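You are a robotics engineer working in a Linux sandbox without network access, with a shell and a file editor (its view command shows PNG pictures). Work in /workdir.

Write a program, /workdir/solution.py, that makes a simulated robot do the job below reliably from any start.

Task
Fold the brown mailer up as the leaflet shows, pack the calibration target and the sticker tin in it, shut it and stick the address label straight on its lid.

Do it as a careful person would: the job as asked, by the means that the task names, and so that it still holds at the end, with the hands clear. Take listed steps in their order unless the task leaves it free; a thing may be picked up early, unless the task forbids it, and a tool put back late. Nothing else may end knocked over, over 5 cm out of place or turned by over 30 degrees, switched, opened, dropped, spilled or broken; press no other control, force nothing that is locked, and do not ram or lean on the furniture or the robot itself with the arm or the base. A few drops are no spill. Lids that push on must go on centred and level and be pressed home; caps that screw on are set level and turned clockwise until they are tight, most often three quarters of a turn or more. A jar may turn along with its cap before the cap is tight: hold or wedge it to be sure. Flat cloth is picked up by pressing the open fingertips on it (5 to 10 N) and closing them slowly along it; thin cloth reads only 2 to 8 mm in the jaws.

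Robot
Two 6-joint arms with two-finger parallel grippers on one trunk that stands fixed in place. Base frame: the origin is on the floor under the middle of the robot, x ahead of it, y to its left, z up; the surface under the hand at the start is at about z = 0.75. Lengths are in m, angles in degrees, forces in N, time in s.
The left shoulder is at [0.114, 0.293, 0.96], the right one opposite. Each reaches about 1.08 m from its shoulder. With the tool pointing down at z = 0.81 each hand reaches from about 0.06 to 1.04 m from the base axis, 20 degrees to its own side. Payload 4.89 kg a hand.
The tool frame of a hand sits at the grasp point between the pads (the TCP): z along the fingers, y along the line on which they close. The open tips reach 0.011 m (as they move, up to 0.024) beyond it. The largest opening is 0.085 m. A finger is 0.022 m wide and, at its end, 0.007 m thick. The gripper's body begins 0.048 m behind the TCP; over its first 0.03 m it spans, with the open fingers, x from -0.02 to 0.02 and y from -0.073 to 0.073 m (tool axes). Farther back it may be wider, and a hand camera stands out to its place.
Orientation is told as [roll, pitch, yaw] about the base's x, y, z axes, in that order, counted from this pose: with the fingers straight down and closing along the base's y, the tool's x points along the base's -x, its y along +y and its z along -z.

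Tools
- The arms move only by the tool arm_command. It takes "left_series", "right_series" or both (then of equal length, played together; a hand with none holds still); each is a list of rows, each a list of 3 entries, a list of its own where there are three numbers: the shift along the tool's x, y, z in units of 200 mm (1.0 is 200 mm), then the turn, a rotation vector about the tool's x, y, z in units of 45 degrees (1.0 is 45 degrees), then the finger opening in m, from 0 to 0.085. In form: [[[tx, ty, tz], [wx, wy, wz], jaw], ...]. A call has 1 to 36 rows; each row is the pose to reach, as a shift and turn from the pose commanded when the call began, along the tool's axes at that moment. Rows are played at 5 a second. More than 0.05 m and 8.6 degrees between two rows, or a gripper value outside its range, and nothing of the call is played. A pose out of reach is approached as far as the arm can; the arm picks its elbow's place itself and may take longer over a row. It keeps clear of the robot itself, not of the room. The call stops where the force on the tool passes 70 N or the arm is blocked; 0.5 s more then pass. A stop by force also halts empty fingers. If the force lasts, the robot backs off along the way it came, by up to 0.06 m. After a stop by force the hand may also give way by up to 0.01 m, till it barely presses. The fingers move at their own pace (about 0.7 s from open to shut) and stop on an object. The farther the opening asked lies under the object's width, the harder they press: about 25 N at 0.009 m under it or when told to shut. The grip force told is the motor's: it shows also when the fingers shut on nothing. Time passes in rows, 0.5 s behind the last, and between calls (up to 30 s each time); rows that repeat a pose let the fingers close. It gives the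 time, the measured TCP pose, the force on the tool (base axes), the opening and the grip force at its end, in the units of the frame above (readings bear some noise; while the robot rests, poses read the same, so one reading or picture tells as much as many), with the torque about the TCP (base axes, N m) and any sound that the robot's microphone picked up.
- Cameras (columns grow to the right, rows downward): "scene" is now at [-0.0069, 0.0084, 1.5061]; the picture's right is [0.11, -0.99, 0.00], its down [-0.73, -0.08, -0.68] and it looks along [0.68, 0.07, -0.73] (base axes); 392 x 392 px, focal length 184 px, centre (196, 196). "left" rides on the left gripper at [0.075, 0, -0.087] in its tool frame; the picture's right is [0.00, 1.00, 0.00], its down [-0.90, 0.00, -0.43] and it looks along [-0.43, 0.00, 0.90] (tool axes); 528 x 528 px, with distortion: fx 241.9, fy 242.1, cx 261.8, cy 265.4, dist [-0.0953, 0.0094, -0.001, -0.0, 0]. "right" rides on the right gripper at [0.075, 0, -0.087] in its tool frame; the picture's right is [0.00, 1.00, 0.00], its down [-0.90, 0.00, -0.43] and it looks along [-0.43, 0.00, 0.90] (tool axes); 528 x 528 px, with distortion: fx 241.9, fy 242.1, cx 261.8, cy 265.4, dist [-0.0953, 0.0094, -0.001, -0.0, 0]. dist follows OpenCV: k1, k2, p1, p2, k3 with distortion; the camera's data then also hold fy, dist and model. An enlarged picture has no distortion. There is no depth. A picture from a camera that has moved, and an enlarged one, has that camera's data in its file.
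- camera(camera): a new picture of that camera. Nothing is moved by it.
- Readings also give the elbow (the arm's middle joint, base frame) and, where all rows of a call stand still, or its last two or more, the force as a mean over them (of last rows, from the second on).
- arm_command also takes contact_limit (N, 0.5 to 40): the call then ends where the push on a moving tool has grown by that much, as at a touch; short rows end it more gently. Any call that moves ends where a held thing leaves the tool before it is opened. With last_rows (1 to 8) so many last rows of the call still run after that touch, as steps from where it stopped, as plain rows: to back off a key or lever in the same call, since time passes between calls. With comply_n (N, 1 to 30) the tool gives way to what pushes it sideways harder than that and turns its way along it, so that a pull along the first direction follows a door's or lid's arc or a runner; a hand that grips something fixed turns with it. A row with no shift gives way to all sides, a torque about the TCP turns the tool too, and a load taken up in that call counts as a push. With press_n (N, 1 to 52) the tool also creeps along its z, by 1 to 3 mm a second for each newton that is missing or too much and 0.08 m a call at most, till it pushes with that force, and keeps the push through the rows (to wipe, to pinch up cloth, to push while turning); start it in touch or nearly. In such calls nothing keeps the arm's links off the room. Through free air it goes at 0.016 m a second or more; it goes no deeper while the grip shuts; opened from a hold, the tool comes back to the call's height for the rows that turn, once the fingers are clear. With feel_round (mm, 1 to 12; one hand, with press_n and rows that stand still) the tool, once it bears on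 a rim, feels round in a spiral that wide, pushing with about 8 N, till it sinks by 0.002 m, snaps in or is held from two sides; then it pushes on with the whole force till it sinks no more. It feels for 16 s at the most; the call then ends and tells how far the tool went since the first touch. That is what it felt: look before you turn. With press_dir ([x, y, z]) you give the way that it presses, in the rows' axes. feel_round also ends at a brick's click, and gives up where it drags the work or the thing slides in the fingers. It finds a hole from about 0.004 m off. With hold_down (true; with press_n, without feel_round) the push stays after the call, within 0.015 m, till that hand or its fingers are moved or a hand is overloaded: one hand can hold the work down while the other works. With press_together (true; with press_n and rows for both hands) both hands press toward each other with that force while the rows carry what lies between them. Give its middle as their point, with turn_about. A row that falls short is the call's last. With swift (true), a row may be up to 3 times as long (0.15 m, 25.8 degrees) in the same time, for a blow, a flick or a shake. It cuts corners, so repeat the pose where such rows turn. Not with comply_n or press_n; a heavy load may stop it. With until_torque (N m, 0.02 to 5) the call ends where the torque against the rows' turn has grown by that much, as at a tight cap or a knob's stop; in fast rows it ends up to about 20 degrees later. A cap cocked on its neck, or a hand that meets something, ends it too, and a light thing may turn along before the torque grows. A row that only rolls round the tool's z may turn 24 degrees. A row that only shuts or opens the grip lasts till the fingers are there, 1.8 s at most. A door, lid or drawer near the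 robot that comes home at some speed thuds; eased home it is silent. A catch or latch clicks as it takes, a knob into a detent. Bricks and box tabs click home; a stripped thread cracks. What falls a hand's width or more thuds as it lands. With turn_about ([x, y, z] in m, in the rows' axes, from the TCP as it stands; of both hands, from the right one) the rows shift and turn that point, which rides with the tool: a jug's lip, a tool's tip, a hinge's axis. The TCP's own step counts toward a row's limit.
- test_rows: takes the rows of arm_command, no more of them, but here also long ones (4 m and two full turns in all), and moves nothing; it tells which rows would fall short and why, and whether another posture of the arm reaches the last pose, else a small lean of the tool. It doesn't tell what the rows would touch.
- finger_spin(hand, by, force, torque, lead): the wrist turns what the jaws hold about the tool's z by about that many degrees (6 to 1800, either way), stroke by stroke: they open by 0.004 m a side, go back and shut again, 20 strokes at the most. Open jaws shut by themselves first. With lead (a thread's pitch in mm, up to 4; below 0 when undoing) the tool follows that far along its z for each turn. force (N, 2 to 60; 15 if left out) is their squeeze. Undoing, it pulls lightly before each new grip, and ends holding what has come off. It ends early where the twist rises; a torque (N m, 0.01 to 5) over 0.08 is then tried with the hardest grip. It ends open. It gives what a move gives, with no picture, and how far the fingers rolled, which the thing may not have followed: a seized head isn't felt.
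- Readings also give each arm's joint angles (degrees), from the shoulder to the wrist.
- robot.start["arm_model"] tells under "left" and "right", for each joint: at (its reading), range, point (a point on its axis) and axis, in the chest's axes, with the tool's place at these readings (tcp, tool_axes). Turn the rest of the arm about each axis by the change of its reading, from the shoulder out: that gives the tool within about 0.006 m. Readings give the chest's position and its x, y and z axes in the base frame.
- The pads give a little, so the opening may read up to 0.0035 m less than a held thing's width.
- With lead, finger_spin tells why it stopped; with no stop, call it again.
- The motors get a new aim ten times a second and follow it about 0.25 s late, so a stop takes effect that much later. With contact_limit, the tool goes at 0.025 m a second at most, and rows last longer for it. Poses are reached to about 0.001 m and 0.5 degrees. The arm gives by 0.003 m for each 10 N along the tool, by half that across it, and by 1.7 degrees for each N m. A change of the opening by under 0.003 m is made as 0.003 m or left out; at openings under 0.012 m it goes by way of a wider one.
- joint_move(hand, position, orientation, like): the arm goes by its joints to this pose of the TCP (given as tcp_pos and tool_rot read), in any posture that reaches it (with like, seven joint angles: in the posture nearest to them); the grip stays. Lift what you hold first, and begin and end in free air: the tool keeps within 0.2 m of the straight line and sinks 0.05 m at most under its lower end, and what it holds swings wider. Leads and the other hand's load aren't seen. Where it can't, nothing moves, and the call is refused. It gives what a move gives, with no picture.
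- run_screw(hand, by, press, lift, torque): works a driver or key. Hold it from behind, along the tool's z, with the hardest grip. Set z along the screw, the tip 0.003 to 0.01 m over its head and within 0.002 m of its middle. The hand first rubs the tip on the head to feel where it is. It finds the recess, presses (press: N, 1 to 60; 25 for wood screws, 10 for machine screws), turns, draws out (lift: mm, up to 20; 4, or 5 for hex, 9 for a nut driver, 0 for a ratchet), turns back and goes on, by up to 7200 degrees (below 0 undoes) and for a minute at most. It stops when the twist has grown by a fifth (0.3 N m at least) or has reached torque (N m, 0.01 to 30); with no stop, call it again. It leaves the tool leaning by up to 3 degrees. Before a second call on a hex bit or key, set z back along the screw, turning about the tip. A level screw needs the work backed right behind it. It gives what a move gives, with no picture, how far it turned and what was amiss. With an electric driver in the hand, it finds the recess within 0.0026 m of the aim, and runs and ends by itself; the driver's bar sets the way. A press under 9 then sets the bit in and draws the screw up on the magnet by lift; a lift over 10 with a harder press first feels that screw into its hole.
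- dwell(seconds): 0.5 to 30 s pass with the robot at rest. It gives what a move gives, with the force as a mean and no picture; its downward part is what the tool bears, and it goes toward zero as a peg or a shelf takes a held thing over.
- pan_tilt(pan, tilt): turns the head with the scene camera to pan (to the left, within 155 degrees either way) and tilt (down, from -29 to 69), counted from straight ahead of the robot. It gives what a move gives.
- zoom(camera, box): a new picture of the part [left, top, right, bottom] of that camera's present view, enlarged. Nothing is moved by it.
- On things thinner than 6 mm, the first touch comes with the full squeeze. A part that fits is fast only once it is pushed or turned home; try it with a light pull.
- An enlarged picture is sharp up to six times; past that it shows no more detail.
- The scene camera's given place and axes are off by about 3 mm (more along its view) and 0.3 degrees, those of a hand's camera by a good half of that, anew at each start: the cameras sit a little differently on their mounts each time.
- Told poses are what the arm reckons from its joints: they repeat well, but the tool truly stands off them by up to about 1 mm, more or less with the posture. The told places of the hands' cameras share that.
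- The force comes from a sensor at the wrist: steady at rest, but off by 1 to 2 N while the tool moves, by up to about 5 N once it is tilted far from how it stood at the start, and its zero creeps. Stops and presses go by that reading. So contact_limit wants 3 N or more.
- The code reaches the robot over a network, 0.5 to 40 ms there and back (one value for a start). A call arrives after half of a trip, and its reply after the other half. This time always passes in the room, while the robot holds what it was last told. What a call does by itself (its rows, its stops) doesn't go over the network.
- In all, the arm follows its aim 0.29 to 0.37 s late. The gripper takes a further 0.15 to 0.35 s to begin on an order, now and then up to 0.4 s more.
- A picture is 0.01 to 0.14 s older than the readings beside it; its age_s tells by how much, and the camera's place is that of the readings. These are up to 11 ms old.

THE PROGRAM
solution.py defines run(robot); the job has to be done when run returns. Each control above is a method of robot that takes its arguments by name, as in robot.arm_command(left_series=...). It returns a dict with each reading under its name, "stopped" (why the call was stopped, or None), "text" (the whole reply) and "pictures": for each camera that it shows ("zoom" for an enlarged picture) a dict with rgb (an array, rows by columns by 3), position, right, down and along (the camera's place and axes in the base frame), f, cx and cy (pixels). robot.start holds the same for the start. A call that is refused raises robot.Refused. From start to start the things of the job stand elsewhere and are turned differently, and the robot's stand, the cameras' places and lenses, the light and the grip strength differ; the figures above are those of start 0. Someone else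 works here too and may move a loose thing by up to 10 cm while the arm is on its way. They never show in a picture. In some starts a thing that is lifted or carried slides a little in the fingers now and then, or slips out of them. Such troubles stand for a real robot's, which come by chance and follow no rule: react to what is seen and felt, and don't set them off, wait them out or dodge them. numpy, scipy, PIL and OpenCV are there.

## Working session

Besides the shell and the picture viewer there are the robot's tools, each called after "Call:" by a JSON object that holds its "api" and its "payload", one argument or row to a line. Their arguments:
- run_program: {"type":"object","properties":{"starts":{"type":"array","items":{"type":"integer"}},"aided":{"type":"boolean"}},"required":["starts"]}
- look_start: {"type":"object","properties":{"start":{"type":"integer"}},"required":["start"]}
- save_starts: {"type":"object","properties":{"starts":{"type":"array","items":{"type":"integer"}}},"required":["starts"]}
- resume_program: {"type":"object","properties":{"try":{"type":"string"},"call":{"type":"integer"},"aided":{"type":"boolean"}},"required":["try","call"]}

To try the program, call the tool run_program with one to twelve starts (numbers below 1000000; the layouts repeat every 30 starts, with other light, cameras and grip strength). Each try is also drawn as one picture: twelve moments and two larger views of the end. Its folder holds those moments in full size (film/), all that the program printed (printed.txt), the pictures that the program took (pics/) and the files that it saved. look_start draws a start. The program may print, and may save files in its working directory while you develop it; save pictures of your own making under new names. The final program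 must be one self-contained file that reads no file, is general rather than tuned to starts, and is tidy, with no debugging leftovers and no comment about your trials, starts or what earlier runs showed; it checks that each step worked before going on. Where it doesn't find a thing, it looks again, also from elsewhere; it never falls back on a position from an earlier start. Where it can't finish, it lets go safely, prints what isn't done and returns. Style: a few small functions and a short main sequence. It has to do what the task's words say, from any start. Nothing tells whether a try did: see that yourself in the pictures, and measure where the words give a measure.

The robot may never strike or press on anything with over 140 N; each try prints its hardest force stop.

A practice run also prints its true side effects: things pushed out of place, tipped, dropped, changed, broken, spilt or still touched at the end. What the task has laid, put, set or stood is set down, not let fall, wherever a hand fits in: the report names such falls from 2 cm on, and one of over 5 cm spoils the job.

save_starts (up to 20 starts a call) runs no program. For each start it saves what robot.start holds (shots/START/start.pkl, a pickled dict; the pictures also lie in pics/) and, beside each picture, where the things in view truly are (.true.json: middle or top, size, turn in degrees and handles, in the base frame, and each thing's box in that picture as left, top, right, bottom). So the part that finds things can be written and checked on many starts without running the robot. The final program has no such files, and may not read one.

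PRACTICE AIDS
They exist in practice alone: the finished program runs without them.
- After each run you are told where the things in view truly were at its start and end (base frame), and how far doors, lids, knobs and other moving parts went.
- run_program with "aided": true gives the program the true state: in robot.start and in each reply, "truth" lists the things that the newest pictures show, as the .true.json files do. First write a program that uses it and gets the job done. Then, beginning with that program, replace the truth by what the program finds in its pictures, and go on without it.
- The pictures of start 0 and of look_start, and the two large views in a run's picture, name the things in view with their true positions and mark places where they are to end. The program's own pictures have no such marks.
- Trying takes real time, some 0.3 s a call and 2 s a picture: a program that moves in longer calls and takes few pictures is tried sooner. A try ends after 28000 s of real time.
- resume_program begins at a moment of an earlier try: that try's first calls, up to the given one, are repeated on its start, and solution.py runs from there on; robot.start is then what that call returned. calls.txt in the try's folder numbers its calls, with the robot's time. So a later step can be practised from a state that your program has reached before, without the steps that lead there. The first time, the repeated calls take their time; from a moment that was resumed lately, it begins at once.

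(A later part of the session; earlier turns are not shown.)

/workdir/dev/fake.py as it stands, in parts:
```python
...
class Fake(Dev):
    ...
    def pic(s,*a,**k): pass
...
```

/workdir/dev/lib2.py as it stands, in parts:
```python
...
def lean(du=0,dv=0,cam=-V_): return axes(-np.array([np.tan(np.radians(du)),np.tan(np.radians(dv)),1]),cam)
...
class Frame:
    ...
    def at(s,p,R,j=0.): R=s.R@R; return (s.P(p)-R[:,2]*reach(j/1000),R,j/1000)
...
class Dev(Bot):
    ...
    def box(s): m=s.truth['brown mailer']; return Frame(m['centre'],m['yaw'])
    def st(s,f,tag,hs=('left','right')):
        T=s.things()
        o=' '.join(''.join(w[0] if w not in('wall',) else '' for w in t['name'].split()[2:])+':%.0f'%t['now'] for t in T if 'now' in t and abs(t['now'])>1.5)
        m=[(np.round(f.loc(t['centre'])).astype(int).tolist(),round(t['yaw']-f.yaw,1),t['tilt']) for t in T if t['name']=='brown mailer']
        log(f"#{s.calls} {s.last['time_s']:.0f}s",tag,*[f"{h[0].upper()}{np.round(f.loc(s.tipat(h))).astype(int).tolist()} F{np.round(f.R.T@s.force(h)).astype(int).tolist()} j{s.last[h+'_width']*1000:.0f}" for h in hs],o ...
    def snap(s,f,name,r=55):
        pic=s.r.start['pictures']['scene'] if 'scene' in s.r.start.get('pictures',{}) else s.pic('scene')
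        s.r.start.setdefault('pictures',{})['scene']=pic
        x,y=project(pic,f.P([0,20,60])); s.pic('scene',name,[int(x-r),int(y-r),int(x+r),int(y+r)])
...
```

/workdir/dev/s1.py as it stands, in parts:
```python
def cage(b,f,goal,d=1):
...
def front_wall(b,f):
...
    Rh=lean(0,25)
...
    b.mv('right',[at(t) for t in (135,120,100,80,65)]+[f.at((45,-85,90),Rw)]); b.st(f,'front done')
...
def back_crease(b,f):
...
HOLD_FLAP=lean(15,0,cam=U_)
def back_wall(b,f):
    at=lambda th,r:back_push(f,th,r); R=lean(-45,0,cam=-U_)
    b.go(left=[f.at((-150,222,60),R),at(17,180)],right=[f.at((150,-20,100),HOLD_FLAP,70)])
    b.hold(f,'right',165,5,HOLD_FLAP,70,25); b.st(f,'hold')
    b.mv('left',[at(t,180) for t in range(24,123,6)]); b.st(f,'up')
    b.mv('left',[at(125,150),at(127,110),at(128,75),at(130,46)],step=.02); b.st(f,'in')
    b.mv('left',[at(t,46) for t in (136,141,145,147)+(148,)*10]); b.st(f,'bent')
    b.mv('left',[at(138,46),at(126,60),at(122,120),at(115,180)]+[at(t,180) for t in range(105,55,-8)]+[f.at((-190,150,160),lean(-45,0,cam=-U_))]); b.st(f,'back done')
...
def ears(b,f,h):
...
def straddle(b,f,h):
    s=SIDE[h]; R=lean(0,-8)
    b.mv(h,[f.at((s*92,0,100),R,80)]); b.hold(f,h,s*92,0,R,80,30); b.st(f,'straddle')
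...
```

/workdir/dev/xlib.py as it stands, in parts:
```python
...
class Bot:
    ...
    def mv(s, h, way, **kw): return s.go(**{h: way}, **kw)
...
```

```bash
cd /workdir; cat dev/xlib.py; echo ------; cat dev/lib2.py
```

```text
import numpy as np, cv2, time, pickle
from scipy.spatial.transform import Rotation as Rot
from PIL import Image
np.set_printoptions(precision=4, suppress=True, linewidth=200)
R0 = np.diag([-1., 1., -1.])
def rv(v): return Rot.from_rotvec(np.radians(np.array(v, float))).as_matrix()
def unit(v):
    v = np.array(v, float); return v/np.linalg.norm(v)
def rot_of(rpy): return Rot.from_euler('xyz', rpy, degrees=True).as_matrix() @ R0
def rpy_of(R): return Rot.from_matrix(R @ R0).as_euler('xyz', degrees=True)
def axes(z, x):
    z = unit(z); x = unit(np.array(x, float) - z*np.dot(x, z)); return np.column_stack([x, np.cross(z, x), z])
def log(*a):
    with open('log.txt','a') as f: print(*a, file=f)
class Bot:
    def __init__(s, robot):
        s.r = robot; s.last = robot.start; s.cmd = {}; s.jaw = {}; s.n = 0; s.truth = {}
        s.note(robot.start)
        for h in ('left', 'right'):
            s.sync(h); s.jaw[h] = float(np.clip(s.last[h+'_width'], 0, 0.085))
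    def note(s, r):
        s.calls = getattr(s,'calls',-1)+1
        s.last = {**s.last, **r}
        for t in (r.get('truth') or {}) if isinstance(r.get('truth'), list) else (r.get('truth') or {}).get('things', []):
            s.truth[t['name']] = t
        return r
    def pose(s, h): return np.array(s.last[h+'_tcp_pos']), rot_of(s.last[h+'_tool_rot'])
    def force(s, h): return np.array(s.last[h+'_wrist_force'])
    def sync(s, h): s.cmd[h] = s.pose(h)
    def call(s, paths, **kw):
        args = {}
        for h, path in paths.items():
            p0, Rc = s.cmd[h]
            args[h+'_series'] = [[(Rc.T@(p-p0)/.2).tolist(), (Rot.from_matrix(Rc.T@R).as_rotvec()/(np.pi/4)).tolist(), float(j)] for p, R, j in path]
        if 'press_dir' in kw: kw = dict(kw, press_dir=(Rc.T@kw['press_dir']).tolist())
        r = s.note(s.r.arm_command(**args, **kw)); s.n += 1
        extra = [l for l in r['text'].split('\n') if not l.startswith(('stops so far','time_s','left_','right_','chest','head pan','left joints allow','right joints allow'))]
        for h, path in paths.items():
            s.cmd[h] = path[-1][:2]; s.jaw[h] = path[-1][2]
            p, R = s.pose(h); F = s.force(h)
            if r['stopped'] or 'out of reach' in r['text']: s.sync(h)
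            elif 'press_n' in kw: s.cmd[h] = (p-R@(np.array([.15,.15,.3])*(R.T@F))/1000, s.cmd[h][1])
            elif np.linalg.norm(p-s.cmd[h][0]) > .0015+.0004*np.linalg.norm(F) or Rot.from_matrix(R.T@s.cmd[h][1]).magnitude() > .03:
                log('  OFF', h, p-s.cmd[h][0], np.degrees(Rot.from_matrix(R.T@s.cmd[h][1]).magnitude())); s.sync(h)
        extra = [e for e in extra if 'changed by as much as was asked' not in e]
        if extra: log('  [%d]'%s.n, ' | '.join(extra)[:400])
        return r
    def dense(s, h, way, step, turn):
        p0, Ra = s.cmd[h]; j0 = s.jaw[h]; out = []
        for w in way:
            p, R, j = (list(w)+[None])[:3]
            p = p0 if p is None else np.array(p, float); R = Ra if R is None else R; j = j0 if j is None else j
            d = Rot.from_matrix(Ra.T@R).as_rotvec()
            n = max(1, int(np.ceil(max(np.linalg.norm(p-p0)/step, np.degrees(np.linalg.norm(d))/turn)-1e-6)))
            out += [(p0+(p-p0)*k/n, Ra@Rot.from_rotvec(d*k/n).as_matrix(), j) for k in range(1, n+1)]
            p0, Ra, j0 = p, R, j
        return out
    def go(s, step=.04, turn=8., left=None, right=None, **kw):
        paths = {h: s.dense(h, w, step, turn) for h, w in (('left', left), ('right', right)) if w}
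        n = max(map(len, paths.values()))
        paths = {h: p+[p[-1]]*(n-len(p)) for h, p in paths.items()}
        for i in range(0, n, 36):
            r = s.call({h: p[i:i+36] for h, p in paths.items()}, **kw)
            if r['stopped'] and 'held thing' in r['stopped']:
                k = i+int(r['text'].split('stopped in row ')[1].split()[0])-1
                return s.go(step=step, turn=turn, **{h: p[k:] for h, p in paths.items()}, **kw)
            if r['stopped'] or 'out of reach' in r['text']: break
        return r
    def mv(s, h, way, **kw): return s.go(**{h: way}, **kw)
    def pic(s, cam, name=None, box=None):
        r = s.note(s.r.zoom(camera=cam, box=box) if box else s.r.camera(camera=cam))
        p = r['pictures']['zoom' if box else cam]
        if name: Image.fromarray(p['rgb']).save(name+'.png')
        return p
    def show(s, h, tag=''):
        p, R = s.pose(h)
        log(tag, h, 'p', p, 'rpy', np.round(rpy_of(R), 1), 'F', s.force(h), 'w', s.last[h+'_width'], 'g', s.last[h+'_grip_force'], 't', s.last['time_s'])
    def angles(s, tag='', cam=None):
        if cam: s.pic(cam)
        T = s.last.get('truth'); T = T if isinstance(T, list) else T['things']
        o = {t['name'].replace('brown mailer ',''): t['now'] for t in T if 'now' in t and abs(t['now']) > .5}
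        m = [(t['centre'], t['yaw'], t['tilt']) for t in T if t['name'] == 'brown mailer']
        log(tag, o, m)
def project(pic, P):
    d = np.asarray(P, float)-pic['position']; z = d@pic['along']; x = d@pic['right']/z; y = d@pic['down']/z
    if 'dist' in pic:
        k1, k2, p1, p2, k3 = pic['dist']; r2 = x*x+y*y; k = 1+r2*(k1+r2*(k2+r2*k3))
        x, y = x*k+2*p1*x*y+p2*(r2+2*x*x), y*k+p1*(r2+2*y*y)+2*p2*x*y
    return np.stack([pic['cx']+pic['f']*x, pic['cy']+pic.get('fy', pic['f'])*y], -1)
------
def reach(j): return .024-.0575+np.sqrt(.0575**2-(j/2-.0055)**2)
U_,V_,W_=np.eye(3)
def sin(a): return np.sin(np.radians(a))
def cos(a): return np.cos(np.radians(a))
def lean(du=0,dv=0,cam=-V_): return axes(-np.array([np.tan(np.radians(du)),np.tan(np.radians(dv)),1]),cam)
TIP=np.array([(x,y,z) for a,b,z in ((11,7,0),(7,12.5,-6)) for x in (-a,a) for y in (-b,b)],float)
def against(point,push,R):
    c=TIP@R.T; d=c@push; w=np.exp((d-d.max())/1.5); lead=w@c/w.sum()
    return np.array(point,float)-lead+push*(lead@push-d.max())
class Frame:
    def __init__(s,c,yaw): s.c=np.array([c[0],c[1],.75]); s.yaw=yaw; s.R=rv([0,0,yaw])
    def P(s,p): return s.c+s.R@np.array(p,float)/1000
    def at(s,p,R,j=0.): R=s.R@R; return (s.P(p)-R[:,2]*reach(j/1000),R,j/1000)
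    def loc(s,p): return s.R.T@(np.array(p)-s.c)*1000
SIDE={'left':-1,'right':1}; OTHER={'left':'right','right':'left'}
class Dev(Bot):
    def call(s,paths,**kw):
        r=Bot.call(s,paths,**kw)
        if 'out of reach' in r['text'] or (r['stopped'] and 'contact_limit' not in kw and 'held thing' not in r['stopped']): log(r['text']); raise SystemExit('stop')
        return r
    def tipat(s,h): p,R=s.pose(h); return p+R[:,2]*reach(s.last[h+'_width'])
    def things(s):
        T=s.last.get('truth'); return T if isinstance(T,list) else T['things']
    def box(s): m=s.truth['brown mailer']; return Frame(m['centre'],m['yaw'])
    def st(s,f,tag,hs=('left','right')):
        T=s.things()
        o=' '.join(''.join(w[0] if w not in('wall',) else '' for w in t['name'].split()[2:])+':%.0f'%t['now'] for t in T if 'now' in t and abs(t['now'])>1.5)
        m=[(np.round(f.loc(t['centre'])).astype(int).tolist(),round(t['yaw']-f.yaw,1),t['tilt']) for t in T if t['name']=='brown mailer']
        log(f"#{s.calls} {s.last['time_s']:.0f}s",tag,*[f"{h[0].upper()}{np.round(f.loc(s.tipat(h))).astype(int).tolist()} F{np.round(f.R.T@s.force(h)).astype(int).tolist()} j{s.last[h+'_width']*1000:.0f}" for h in hs],o,m)
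    def snap(s,f,name,r=55):
        pic=s.r.start['pictures']['scene'] if 'scene' in s.r.start.get('pictures',{}) else s.pic('scene')
        s.r.start.setdefault('pictures',{})['scene']=pic
        x,y=project(pic,f.P([0,20,60])); s.pic('scene',name,[int(x-r),int(y-r),int(x+r),int(y+r)])
    def rise(s,h,z):
        p,R=s.cmd[h]; return (np.array([p[0],p[1],max(p[2],z)]),R)
    def hold(s,f,h,u,v,R,j=0.,force=25):
        low=(TIP@R.T)[:,2].min(); w=3-low
        s.mv(h,[f.at((u,v,w+30),R,j),f.at((u,v,w+3),R,j)])
        s.mv(h,[f.at((u,v,w-8),R,j)],step=.004,contact_limit=6)
        z=(f.R@R)[:,2]; p=s.cmd[h][0]-.0002*force*z[2]*np.array([z[0],z[1],0])
        s.mv(h,[(p,None)]*5,press_n=force,hold_down=True,press_dir=-W_)
```

```bash
cd /workdir; cat dev/s1.py; echo ------; cat dev/m1.py; echo -----; cat dev/mk.sh dev/last.sh dev/mont.py
```

```text
def cage(b,f,goal,d=1):
    R=lean(); spot=lambda h,g,w:(SIDE[h]*(138.5+g),SIDE[h]*d*(63.7+g),w)
    both=lambda fn:{h:fn(h) for h in SIDE}
    b.go(**both(lambda h:[f.at(spot(h,8,120),R),f.at(spot(h,8,6),R)]))
    b.go(**both(lambda h:[f.at(spot(h,8,-2),R),f.at(spot(h,1,-2),R)]),step=.004); b.st(f,'caged')
    n=int(max(np.linalg.norm(goal.c-f.c)/.012,abs(goal.yaw-f.yaw)/3))+1
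    fs=[Frame(f.c+(goal.c-f.c)*k/n,f.yaw+(goal.yaw-f.yaw)*k/n) for k in range(1,n+1)]
    b.go(**both(lambda h:[g.at(spot(h,1,-2),R) for g in fs+fs[-1:]*2])); b.st(goal,'moved')
    b.go(**both(lambda h:[goal.at(spot(h,5,3),R),goal.at(spot(h,6,150),R)]))
def wall_point(hinge,out,th,r):
    d=out*cos(th)+W_*sin(th); n=-out*sin(th)+W_*cos(th)
    return np.array(hinge,float)+d*r-1.5*n,n
def push(f,R,hinge,out,th,r): return f.at(against(*wall_point(hinge,out,th,r),R),R)
def front_wall(b,f):
    Rw=lean(20,-35); at=lambda th,r=43:push(f,Rw,(25,-51.5,1.5),-V_,th,r)
    Rh=lean(0,25)
    b.go(left=[f.at((10,28,90),Rh,50)],right=[f.at((25,-135,60),Rw),f.at((25,-122,-20),Rw)])
    b.hold(f,'left',10,28,Rh,50,28); b.st(f,'hold')
    b.mv('right',[at(t) for t in [*range(-24,141,6),143,147]+[150]*10]); b.st(f,'bent')
    b.mv('right',[at(t) for t in (135,120,100,80,65)]+[f.at((45,-85,90),Rw)]); b.st(f,'front done')
def wall_grip(f,beta,phi,r=32,j=0,ln=20):
    crease=np.array([45,51.5-103*cos(beta),1.5+103*sin(beta)]); a=beta+phi
    d=-V_*cos(a)+W_*sin(a)
    return f.at(crease+d*r,axes(-d*cos(ln)-U_*sin(ln),U_),j)
HOLD_BACK=lean(-25,25,cam=-U_)
def back_crease(b,f):
    Rh=HOLD_BACK
    b.go(left=[f.at((10,35,40),lean(0,25),50),f.at((-45,96,60),Rh)],right=[wall_grip(f,0,80,85,40)])
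    b.mv('right',[wall_grip(f,0,80,32,40),wall_grip(f,0,80),wall_grip(f,0,80)],step=.02); b.st(f,'pinch')
    b.hold(f,'left',-45,96,Rh,0,15); b.st(f,'hold')
    arc=lambda bs:[wall_grip(f,be,80-40*min(1,be/60)) for be in bs]
    b.mv('right',arc([*range(5,86,5)]+[85]*6)); b.st(f,'flip')
    b.mv('right',arc(range(80,44,-5)))
    b.mv('left',[f.at((-60,110,40),Rh),f.at((-190,190,100),lean(-45,0,cam=-U_))]); b.st(f,'let go')
    b.mv('right',arc(range(40,-1,-5))); b.st(f,'down')
    b.mv('right',[wall_grip(f,0,80,32,40),wall_grip(f,0,80,85,40)]); b.st(f,'crease done')
def back_push(f,th,r):
    k=np.clip((th-50)/70,0,1); return push(f,lean(-45+20*k,20*k,cam=-U_),(-55+35*k,51.5,1.5),V_,th,r)
HOLD_FLAP=lean(15,0,cam=U_)
def back_wall(b,f):
    at=lambda th,r:back_push(f,th,r); R=lean(-45,0,cam=-U_)
    b.go(left=[f.at((-150,222,60),R),at(17,180)],right=[f.at((150,-20,100),HOLD_FLAP,70)])
    b.hold(f,'right',165,5,HOLD_FLAP,70,25); b.st(f,'hold')
    b.mv('left',[at(t,180) for t in range(24,123,6)]); b.st(f,'up')
    b.mv('left',[at(125,150),at(127,110),at(128,75),at(130,46)],step=.02); b.st(f,'in')
    b.mv('left',[at(t,46) for t in (136,141,145,147)+(148,)*10]); b.st(f,'bent')
    b.mv('left',[at(138,46),at(126,60),at(122,120),at(115,180)]+[at(t,180) for t in range(105,55,-8)]+[f.at((-190,150,160),lean(-45,0,cam=-U_))]); b.st(f,'back done')
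def ear_pose(f,s,e,al,w=19,rho=34):
    """s side, e=-1 front, +1 back"""
    k=np.clip((al-40)/70,0,1); R=lean(s*(48 if e>0 else 25)*(1-k),-15*k if e>0 else 0)
    d=s*U_*cos(al)-e*V_*sin(al); n=-s*U_*sin(al)-e*V_*cos(al)
    p=against(np.array([85*s,55*e,w])+d*(rho+4*(1-k))-1.5*n,n,R); p[2]=w
    return f.at(p,R)
def ears(b,f,h):
    s=SIDE[h]
    for e in (1,-1):
        at=lambda al,w=19:ear_pose(f,s,e,al,w)
        if e>0: b.mv(h,[f.at((s*190,85,90),lean(s*48,0)),f.at((s*160,85,25),lean(s*48,0)),at(-16)])
        else: b.mv(h,[at(-25,85),at(-25)])
        for seg in (range(-10,61,10),range(70,121,10),(130,140,150)+(160,)*7):
            b.mv(h,[at(a) for a in seg]); b.st(f,f'ear {seg[-1]}',[h])
        b.mv(h,[at(140),at(120),at(120,85)]); b.st(f,'ear done',[h])
def straddle(b,f,h):
    s=SIDE[h]; R=lean(0,-8)
    b.mv(h,[f.at((s*92,0,100),R,80)]); b.hold(f,h,s*92,0,R,80,30); b.st(f,'straddle')
def side_raise(f,s,th):
    R=lean(s*20,-40); p=against(*wall_point((s*88.3,0,1.5),s*U_,th,40),R); p[1]=-39-(TIP@R.T)[:,1].max()
    return f.at(p,R)
def side_over(f,s,x,w,du,dv=-8,v=-5):
    R=lean(s*du,dv); p=against((s*x,v,w),-s*U_*.8-W_*.6,R); p[1]=v; return f.at(p,R)
def side_jaws(f,s,inner,outer,w,j=None): return f.at((s*(inner+outer)/2,-5,w),lean(0,-8),outer-inner if j is None else j)
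def side(b,f,h):
    s=SIDE[h]; R=lean(s*20,-40)
    b.mv(h,[f.at((s*140,-60,100),R),f.at((s*140,-85,30),R),f.at((s*130,-70,-22),R),side_raise(f,s,-28)]); b.st(f,'under')
    b.mv(h,[side_raise(f,s,t) for t in range(-21,85,7)]+[side_raise(f,s,87)]); b.st(f,'raised'); b.snap(f,h+'1')
    b.mv(h,[side_over(f,s,96,60,20,-30,-30),side_over(f,s,94,92,20)],step=.012); b.st(f,'up')
    b.mv(h,[side_over(f,s,x,w,d) for x,w,d in ((84,92,17),(74,89,12),(65,82,6),(58,73,0),(55,66,0))],step=.008); b.st(f,'over'); b.snap(f,h+'2')
    b.mv(h,[side_jaws(f,s,56,56+j,66) for j in (10,20,30,42,42)]); b.st(f,'opened')
    for i,o,w in ((56,98,54),(59,95,43),(66,92,33),(72,91,27)):
        b.mv(h,[side_jaws(f,s,i,o,w)],step=.005); b.st(f,'roll')
    b.snap(f,h+'3')
    b.mv(h,[side_jaws(f,s,80,89.8,27,0)]*6); b.st(f,'pinch')
    b.mv(h,[side_jaws(f,s,70,100,27)]); b.st(f,'open')
    b.mv(h,[side_jaws(f,s,70,100,100)]); b.st(f,'side done'); b.snap(f,h+'4')
------
def run(robot):
    b=Dev(robot); f=b.box(); goal=Frame((.516,.09),-90)
    cage(b,f,goal); b.pic('scene'); f=b.box(); b.st(goal,'free')
    front_wall(b,f); back_crease(b,f); b.pic('scene'); f=b.box(); back_wall(b,f); ears(b,f,'left'); b.snap(f,'ears')
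-----
#!/bin/bash
cd /workdir/dev; cat "$@" > ../solution.py
#!/bin/bash
cd /workdir; d=$(ls -d runs/* | tail -1); echo $d; cut -c1-${1:-260} $d/log.txt
import sys,glob
from PIL import Image, ImageDraw
def mont(files,size=500,cols=3,out='/tmp/a.png'):
    rows=(len(files)+cols-1)//cols
    W=Image.new('RGB',(size*cols,size*rows))
    for i,f in enumerate(files):
        im=Image.open(f).convert('RGB').resize((size,size),Image.LANCZOS); ImageDraw.Draw(im).text((3,3),f.split('/')[-1],fill=(255,255,0))
        W.paste(im,(size*(i%cols),size*(i//cols)))
    W.save(out)
if __name__=='__main__':
    d=sorted(glob.glob('/workdir/runs/*'))[-1]
    a=sys.argv[1:]
    if a[0].startswith('@'): d=glob.glob('/workdir/runs/'+a[0][1:]+'*')[0]; a=a[1:]
    size,cols=int(a[0]),int(a[1])
    fs=[f for n in a[2:] for f in sorted(glob.glob(d+'/'+n+'.png'))]
    mont(fs,size,cols)
```

```bash
cd /workdir; cat > dev/m1.py <<'EOF'
def run(robot):
    b=Dev(robot); f=b.box(); goal=Frame((.516,.09),-90)
    cage(b,f,goal); b.pic('scene'); f=b.box(); b.st(goal,'free')
    front_wall(b,f); back_crease(b,f); b.pic('scene'); f=b.box(); back_wall(b,f); ears(b,f,'left'); b.snap(f,'ears')
    f=b.box(); straddle(b,f,'left')
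    b.mv('right',[f.at((165,5,60),HOLD_FLAP,70),f.at((190,60,100),lean(30,0))])
    ears(b,f,'right'); b.snap(f,'ears2'); b.st(f,'ears done')
EOF
dev/mk.sh xlib.py lib2.py s1.py m1.py; cat dev/geo.py; cat dev/chk.py; cat dev/fake.py
```

```text
"""offline collision model, metres, base frame"""
from off import *
from common import reach, tip
def seg_box(a,b,r,hx):
    a=np.array([0,*a],float);b=np.array([0,*b],float);d=b-a;L=np.linalg.norm(d);z=d/L
    return ((a+b)/2, np.column_stack([[1,0,0],np.cross(z,[1,0,0]),z]), np.array([hx,r,L/2+r*.7]))
def hand_boxes(j):
    t=reach(j)*1000; j=j*1000; I=np.eye(3); B=[]
    def bx(x0,x1,y0,y1,z0,z1): return (np.array([x0+x1,y0+y1,z0+z1])/2,I,np.abs([x1-x0,y1-y0,z1-z0])/2)
    for s,n in ((1,'+'),(-1,'-')):
        y=j/2; f=j/85; dy,dz=62+4*f,-66-15*f
        B+=[('pad'+n,bx(-11,11,s*y,s*(y+7),t-37.5,t)),('tongue'+n,bx(-7,7,s*(y+7),s*(y+12.5),t-40,t-6)),('knuckle'+n,bx(-13.5,13.5,s*(y+1.5),s*(y+17),t-51,t-38)),
            ('heel'+n,seg_box((s*(y+14),t-43),(s*(y+26),t-51),5,11)),('link'+n,seg_box((s*(y+7.7),t-44.5),(s*13.2,-77.5),6,19.5)),
            ('coupler'+n,seg_box((s*(y+26),t-51),(s*dy,dz),6,11)),('driver'+n,seg_box((s*dy,dz),(s*30.6,-83.5),6,6))]
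    B+=[('palm',bx(-17,17,-24,24,-48,-65)),('palm2',bx(-20,20,-42,42,-65,-95)),('box',bx(-57,-33,-15,15,-128,-88))]
    B+=[('cam',(np.array([80,0,-98.]),rv([0,-25.5,0]),np.array([12,13,12.]))),('stalk',(np.array([53,0,-112.]),rv([0,-25.5,0]),np.array([20,5,4.])))]
    for k in range(3): B.append(('body',(np.array([0,0,-145.]),rv([0,0,30*k]),np.array([28,28,50.]))))
    return [(n,c/1000,R,h/1000) for n,(c,R,h) in B]
def world(p,R,j): return [(n,p+R@c,R@Q,h) for n,c,Q,h in hand_boxes(j)]
def sdf(P,c,R,h):
    q=np.abs((P-c)@R)-h; return np.linalg.norm(np.maximum(q,0),axis=1)+np.minimum(q.max(1),0)
def box_pts(c,R,h,d=.004):
    g=[np.linspace(-a,a,max(2,int(2*a/d)+1)) for a in h]; P=np.stack(np.meshgrid(*g),-1).reshape(-1,3)
    P=P[(np.abs(np.abs(P)-h)<1e-9).sum(1)>=2]; return P@R.T+c
def mir(p): return [(-u,v) for u,v in p][::-1]
def mirv(p): return [(u,-v) for u,v in p][::-1]
EAR=[(85,54),(128.5,54),(131.5,57),(131.5,91),(107,105),(85,106.5)]
WING=[(76.8,112),(92,115.5),(103,123),(115,137),(125,155),(125.3,183.5),(76.8,201)]
PAN={'base':(None,None,None,[(-88.3,-51.5),(88.3,-51.5),(88.3,51.5),(-88.3,51.5)]),
 'front':('base',(0,-51.5),(-1,0),[(-85,-108.8),(85,-108.8),(85,-51.5),(-85,-51.5)]),
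 'back':('base',(0,51.5),(1,0),[(-85,51.5),(85,51.5),(85,109.5),(-85,109.5)]),
 'lid':('back',(0,109.5),(1,0),[(-76.8,109.5),(76.8,109.5),(76.8,209.3),(-76.8,209.3)]),
 'tuck':('lid',(0,209.3),(1,0),[(-72.5,209.3),(72.5,209.3),(72.5,240),(66,254),(53,259.5),(-53,259.5),(-66,254),(-72.5,240)])}
for s,n in ((1,'R'),(-1,'L')):
    f=(lambda p:p) if s>0 else mir
    PAN['earF'+n]=('front',(85*s,0),(0,-s),f(mirv(EAR))); PAN['earB'+n]=('back',(85*s,0),(0,-s),f(EAR)); PAN['wing'+n]=('lid',(76.8*s,0),(0,-s),f(WING))
    PAN['out'+n]=('base',(88.3*s,0),(0,-s),f([(88.3,-52.7),(146.3,-52.7),(146.3,52.7),(88.3,52.7)]))
    PAN['top'+n]=('out'+n,(146.3*s,0),(0,-s),f([(146.3,-49),(153.1,-49),(153.1,49),(146.3,49)]))
    PAN['in'+n]=('top'+n,(153.1*s,0),(0,-s),f([(153.1,-49),(207.8,-45.8),(207.8,45.8),(153.1,49)]))
def xf(name,ang):
    par,pv,ax,_=PAN[name]
    if par is None: return np.eye(3),np.zeros(3)
    R,t=xf(par,ang); Q=rv(np.array([*ax,0])*ang.get(name,0)); pv=np.array([*pv,1.5])
    return R@Q, t+R@(pv-Q@pv)
_pp={}
def panel_pts(name):
    if name not in _pp:
        poly=np.array(PAN[name][3],np.float32); P=[]
        for a,b in zip(poly,np.roll(poly,-1,0)): P+=list(np.linspace(a,b,int(np.linalg.norm(b-a)/2)+2))
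        lo,hi=poly.min(0),poly.max(0)
        P+=[(u,v) for u in np.arange(lo[0],hi[0],3) for v in np.arange(lo[1],hi[1],3) if cv2.pointPolygonTest(poly,(float(u),float(v)),False)>0]
        P=np.array(P); _pp[name]=np.c_[P,np.full(len(P),1.5)]
    return _pp[name]
def mailer(ang,c,Rm):
    out={}
    for n in PAN:
        R,t=xf(n,ang); out[n]=(panel_pts(n)@R.T+t)/1000@Rm.T+c
    return out
def clear(pose,M,thr=.008):
    res={}
    for n,c,R,h in world(*pose):
        for k,P in M.items():
            if np.linalg.norm(P.mean(0)-c)>.11+np.linalg.norm(h): continue
            d=sdf(P,c,R,h).min()-.0015
            if d<thr: res[n,k]=min(res.get((n,k),9),d)
    return res
def hand_pts(pose,d=.005): return np.vstack([box_pts(c,R,h,d) for n,c,R,h in world(*pose)])
def table_gap(pose,edge):
    P=hand_pts(pose,.004); q=np.c_[edge-P[:,0],P[:,2]-.75]
    return (np.linalg.norm(np.maximum(q,0),axis=1)+np.minimum(q.max(1),0)).min()
def hand_gap(a,b):
    P=hand_pts(a); return min(sdf(P,c,R,h).min() for n,c,R,h in world(*b))
AM=pickle.load(open('/workdir/shots/0/start.pkl','rb'))['arm_model']; IDX=[0,1,3,4,5,6]
def fk(h,q):
    m=AM[h]; R=np.eye(3); t=np.array([0,0,.96]); pts=[];ax=[]
    for k,i in enumerate(IDX):
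        a=np.array(m['axis'][i]);p=np.array(m['point'][i]); pts.append(R@p+t); ax.append(R@a)
        Q=rv(unit(a)*(q[k]-m['at'][i])); t=t+R@(p-Q@p); R=R@Q
    return R@np.array(m['tcp'])+t, R@np.array(m['tool_axes']).T, np.array(pts), np.array(ax)
def home(h): return np.array(AM[h]['at'])[IDX]
def ik(h,p,R,q):
    q=np.array(q,float)
    for it in range(80):
        p1,R1,pts,ax=fk(h,q); e=np.r_[p-p1,.3*Rot.from_matrix(R@R1.T).as_rotvec()]
        if np.linalg.norm(e)<2e-4: break
        J=np.vstack([np.cross(ax,p1-pts).T,.3*ax.T]); d=np.degrees(J.T@np.linalg.solve(J@J.T+1e-5*np.eye(6),e))
        q+=d*min(1,12/np.abs(d).max())
    rg=np.array(AM[h]['range'])[IDX]
    return q,np.linalg.norm(e),np.minimum(q-rg[:,0],rg[:,1]-q)
def capsules(h,q):
    p,R,P,A=fk(h,q); z=R[:,2]; w3=p-z*.242; lat=A[1]
    sh=P[1]; up=sh+lat*((P[0]-sh)@lat)*0; side=np.sign((P[0]-sh)@lat)*lat
    e_up=P[2]-side*((P[2]-sh)@side); e_fo=P[2]; w1=P[3]; w2=P[4]
    return [('upper',sh,e_up,.06),('elbow',e_up-side*.04,e_fo+side*.03,.06),('fore',e_fo,w1,.045),('w1',w1+side*.02,w2,.043),('w2',w2-unit(w3-w2)*.02,w3,.043),('w3',w3-z*.015,p-z*.10,.042)]
def seg_d(a,b,c,d):
    s=np.linspace(0,1,25)[:,None]; P=a+(b-a)*s; t=np.clip((P-c)@(d-c)/((d-c)@(d-c)),0,1)[:,None]
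    return np.linalg.norm(P-c-t*(d-c),axis=1).min()
def arm_gap(ql,qr):
    return min((seg_d(a,b,c,d)-r-s,n,m) for n,a,b,r in capsules('left',ql) for m,c,d,s in capsules('right',qr))
def draw(im,pic,poses,ang=None,c=None,Rm=None,k=1):
    for pose in poses:
        for n,cc,R,h in world(*pose):
            for q in project(pic,box_pts(cc,R,h,.002))*k: cv2.circle(im,(int(q[0]),int(q[1])),0,(0,255,0),-1)
    return im
from geo import *
exec(open('/workdir/dev/lib2.py').read())
F=Frame((.52,.09),-90)
def rep(tag,L=None,R=None,ang={},thr=.006,f=F):
    M=mailer(ang,f.c,f.R); s=tag+': '
    for n,p in (('L',L),('R',R)):
        if p is None: continue
        c=clear(p,M,thr); best={}
        for (a,k),d in c.items():
            if k not in best or d<best[k][1]: best[k]=(a,d)
        s+=n+' '+' '.join(f'{k}/{a}:{d*1000:.0f}' for k,(a,d) in best.items())+' | '
    if L and R:
        s+='hh %.0f'%(hand_gap(L,R)*1000)
        q=[ik(h,p[0],p[1],home(h)) for h,p in (('left',L),('right',R))]
        g=arm_gap(q[0][0],q[1][0]); s+=' aa %.0f %s/%s'%(g[0]*1000,g[1],g[2])
        for x in q:
            if x[1]>5e-4 or x[2].min()<3: s+=f' IK! {x[1]:.3f} {np.round(x[0])}'
    print(s)
"""offline replay of planned rows: reach, joint limits, body, arm-arm"""
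import geo
from geo import *
exec(open('/workdir/dev/lib2.py').read())
def rod(a,t):
    K=np.array([[0,-a[2],a[1]],[a[2],0,-a[0]],[-a[1],a[0],0]]); return np.eye(3)+np.sin(t)*K+(1-np.cos(t))*K@K
_M={h:([unit(AM[h]['axis'][i]) for i in IDX],[np.array(AM[h]['point'][i]) for i in IDX],np.array(AM[h]['at'])[IDX],np.array(AM[h]['tcp']),np.array(AM[h]['tool_axes']).T) for h in SIDE}
def fk(h,q):
    A,P,at,tcp,T=_M[h]; R=np.eye(3); t=np.array([0,0,.96]); pts=[];ax=[]
    for a,p,d in zip(A,P,np.radians(q-at)):
        pts.append(R@p+t); ax.append(R@a); Q=rod(a,d); t=t+R@(p-Q@p); R=R@Q
    return R@tcp+t,R@T,np.array(pts),np.array(ax)
geo.fk=fk
def body_gap(C):
    P=np.vstack([np.c_[np.linspace(a,b,8),np.full(8,r)] for n,a,b,r in C if n in('fore','w1','w2','w3')])
    q=np.c_[P[:,0]-.15,P[:,2]-.80]; g=(np.linalg.norm(np.maximum(q,0),axis=1)+np.minimum(q.max(1),0)-P[:,3]).min()-.008
    return min(g,(np.hypot(P[:,0],P[:,1])-P[:,3]).min()-.08)
def margins(h,q):
    rg=np.array(AM[h]['range'])[IDX].copy(); rg[2]=(20,154); m=np.minimum(q-rg[:,0],rg[:,1]-q); return m.min(),int(m.argmin())
class Fake(Dev):
    def __init__(s,start=4):
        st=pickle.load(open(f'/workdir/shots/{start}/start.pkl','rb'))
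        s.q={h:np.array(st[h+'_joint angles'])[IDX] for h in SIDE}; s.cmd={h:fk(h,s.q[h])[:2] for h in SIDE}; s.jaw={h:.085 for h in SIDE}
        s.worst={}; s.out=[]; s.rows=0; s.time=0; s.last={}
    def keep(s,k,v,info=''):
        if k not in s.worst or v<s.worst[k][0]: s.worst[k]=(v,info)
    def call(s,paths,**kw):
        n=len(next(iter(paths.values()))); s.time+=.5+.2*n
        for i in range(n):
            for h,path in paths.items():
                p,R,j=path[i]; s.cmd[h]=(p,R); s.jaw[h]=j
                if i%2 and i<n-1: continue
                q,e,m=ik(h,p,R,s.q[h]); s.keep('reach',-e*1000,h[0])
                if e<.002: s.q[h]=q
                v,k=margins(h,q); s.keep('joint',v,h[0]+str(k)); s.keep('body',body_gap(capsules(h,q))*1000,h[0])
            if i%3==0 or i==n-1:
                g=arm_gap(s.q['left'],s.q['right']); s.keep('arms',g[0]*1000,g[1]+'/'+g[2])
                if np.linalg.norm(s.cmd['left'][0]-s.cmd['right'][0])<.22 and (i%6==0 or i==n-1): s.keep('hands',1000*hand_gap(*[(*s.cmd[h],s.jaw[h]) for h in SIDE]))
        return {'stopped':None,'text':''}
    def pose(s,h): return s.cmd[h]
    def st(s,f,tag,hs=None):
        lim={'reach':-.5,'joint':4,'body':8,'arms':35,'hands':10}
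        bad=' '.join(f'{k}={v:.0f}({i})' for k,(v,i) in s.worst.items() if v<lim[k])
        if bad: s.out.append(f'{tag}: {bad}')
        s.worst={}
    def snap(s,*a,**k): pass
    def pic(s,*a,**k): pass
    def place(s,f,poses):
        for h,p in poses.items(): s.mv(h,[p])
        s.worst={}
```

Call:
{"api": "run_program", "payload": {
  "starts": [4],
  "aided": true
}}

```text
start 4: the program crashed; ended at 17 s after 10 calls; force stops 1, the hardest at 70 N; side effects: pk mailer is still touched; picture: runs/021_start4/film.png
truly, at the start (base frame, m): brown mailer middle [0.635, 0.08, 0.751], turned -104.0 degrees; calibration target middle [0.701, 0.436, 0.766], turned -68.0 degrees; brown mailer inside top [0.639, 0.079, 0.753], turned -104.0 degrees; sticker tin middle [0.783, 0.462, 0.766], turned -80.0 degrees; address label middle [0.649, -0.209, 0.825], turned -128.0 degrees; brown mailer right inner wall middle [0.591, -0.096, 0.751], turned to -0.0 degrees (shut 90.0, open 0.0); brown mailer right wall top middle [0.599, -0.066, 0.751], turned to -0.0 degrees (shut 90.0, open 0.0); brown mailer right outer wall middle [0.606, -0.034, 0.751], turned to -0.0 degrees (shut 90.0, open 0.0); label feeder middle [0.697, -0.247, 0.787], turned -128.0 degrees; brown mailer right front ear middle [0.532, -0.005, 0.751], turned to -0.0 degrees (shut 90.0, open 0.0); brown mailer right back ear middle [0.686, -0.044, 0.751], turned to 0.0 degrees (shut 90.0, open 0.0); kitting board middle [0.738, 0.448, 0.754], turned -73.0 degrees; brown mailer left inner wall middle [0.679, 0.256, 0.751], turned to -0.0 degrees (shut 90.0, open 0.0); brown mailer right lid wing middle [0.766, -0.054, 0.751], turned to 0.0 degrees (shut 90.0, open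 0.0); brown mailer front wall middle [0.557, 0.099, 0.751], turned to 0.0 degrees (shut 90.0, open 0.0); brown mailer left wall top middle [0.671, 0.225, 0.751], turned to -0.0 degrees (shut 90.0, open 0.0)
truly, at the end (base frame, m): brown mailer middle [0.527, 0.089, 0.751], turned -90.0 degrees; calibration target middle [0.701, 0.436, 0.766], turned -68.0 degrees; brown mailer inside top [0.531, 0.089, 0.753], turned -90.0 degrees; sticker tin middle [0.783, 0.462, 0.766], turned -80.0 degrees; address label middle [0.649, -0.209, 0.825], turned -128.0 degrees; brown mailer back wall middle [0.607, 0.089, 0.752], turned to 0.0 degrees (shut 90.0, open 0.0); brown mailer front wall middle [0.447, 0.088, 0.752], turned to 0.9 degrees (shut 90.0, open 0.0); brown mailer right front ear middle [0.448, -0.019, 0.752], turned to 0.0 degrees (shut 90.0, open 0.0); brown mailer right back ear middle [0.606, -0.018, 0.752], turned to 0.3 degrees (shut 90.0, open 0.0); brown mailer right outer wall middle [0.527, -0.029, 0.752], turned to 0.2 degrees (shut 90.0, open 0.0); brown mailer left back ear middle [0.605, 0.196, 0.752], turned to 0.2 degrees (shut 90.0, open 0.0); brown mailer lid middle [0.686, 0.089, 0.752], turned to -0.0 degrees (shut 90.0, open 0.0); brown mailer left outer wall middle [0.526, 0.206, 0.752], turned to 0.5 degrees (shut 90.0, open 0.0); brown mailer right wall top middle [0.528, -0.061, 0.752], turned to 0.0 degrees (shut 90.0, open 0.0); brown mailer left front ear middle [0.447, 0.196, 0.752], turned to -0.5 degrees (shut 90.0, open 0.0); brown mailer right lid wing middle [0.687, -0.009, 0.752], turned to 0.1 degrees (shut 90.0, open 0.0)
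truly, parts that move: brown mailer right inner wall turns from 90 (shut) to 0 (open) degrees: -0 at the start, -0 to -0 on the way, 0 at the end; brown mailer right wall top turns from 90 (shut) to 0 (open) degrees: -0 at the start, -0 to -0 on the way, 0 at the end; brown mailer right outer wall turns from 90 (shut) to 0 (open) degrees: -0 at the start, -0 to 0.2 on the way, 0.2 at the end; brown mailer right front ear turns from 90 (shut) to 0 (open) degrees: -0 at the start, -0 to -0 on the way, 0 at the end; brown mailer right back ear turns from 90 (shut) to 0 (open) degrees: 0 at the start, 0 to 0.3 on the way, 0.3 at the end; brown mailer left inner wall turns from 90 (shut) to 0 (open) degrees: -0 at the start, -0 to -0 on the way, 0 at the end; brown mailer right lid wing turns from 90 (shut) to 0 (open) degrees: 0 at the start, 0 to 0.1 on the way, 0.1 at the end; brown mailer front wall turns from 90 (shut) to 0 (open) degrees: 0 at the start, -0.2 to 0.9 on the way, 0.9 at the end
stop
```

```bash
cd /workdir; dev/last.sh 400; cat runs/021_start4/calls.txt | cut -c1-200
```

```text
runs/021_start4
#2 4s caged L[-140, -65, 0] F[-3, -3, 5] j0 R[141, 66, 0] F[2, 2, 4] j0  [([0, 0, 1], 0.0, 0)]
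#3 8s moved L[-140, -65, -2] F[-1, 0, 0] j0 R[140, 66, 0] F[2, 3, 4] j0  [([0, 5, 2], -1.0, 0)]
#5 9s free L[-144, -70, 150] F[0, 0, 0] j0 R[144, 69, 150] F[0, 0, 0] j0  [([0, 5, 2], -1.0, 0)]
#9 16s hold L[10, 28, 7] F[1, -3, 28] j52 R[25, -122, -19] F[-1, 0, 1] j0  [([0, 0, 1], 0.0, 0)]
  [9] stopped in row 3 (left hand): the force on the tool passed its limit at 70 N (the readings are from after the stop); the commanded pose is now the measured one
time_s: 17.1
left_tcp_pos: [0.5588, 0.0789, 0.7761]
left_tool_rot: [0.1, 24.7, -0.7]
left_wrist_force: [-1.0, -1.0, 5.1]
left_ft_torque: [0.32, -0.14, -0.18]
left_width: 0.0487
left_grip_force: 0.5
left_joint angles: [18.6, 41.2, 0.0, 87.3, 104.8, 82.8, 16.3]
left_elbow: [0.3229, 0.3241, 1.2801]
right_tcp_pos: [0.4013, 0.0562, 0.7441]
right_tool_rot: [23.6, -31.3, -13.6]
right_wrist_force: [-0.1, 0.2, 0.5]
right_ft_torque: [0.0, 0.14, 0.02]
right_width: 0.0
right_grip_force: 16.0
right_joint angles: [46.2, 44.8, 0.0, 126.5, 208.1, 102.1, 49.1]
right_elbow: [0.262, -0.1989, 1.2612]
right joints allow a turn about the tool's z of: [120.0, -220.0]
chest position: [-0.0001, -0.0001, 0.9599]
chest axes: [[1.0, 0.0, 0.0003], [0.0, 1.0, 0.0], [-0.0003, 0.0, 1.0]]
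head pan, tilt: [5.8, 45.0]
stops so far: 1, the hardest at 70 N
stopped in row 3 (left hand): the force on the tool passed its limit at 70 N (the readings are from after the stop); the commanded pose is now the measured one
1 2.7 s arm_command
2 4.4 s arm_command
3 7.5 s arm_command
4 9.2 s arm_command
5 9.3 s camera
6 11.9 s arm_command
7 13.2 s arm_command
8 14.4 s arm_command
9 16.1 s arm_command
10 17.1 s arm_command
```

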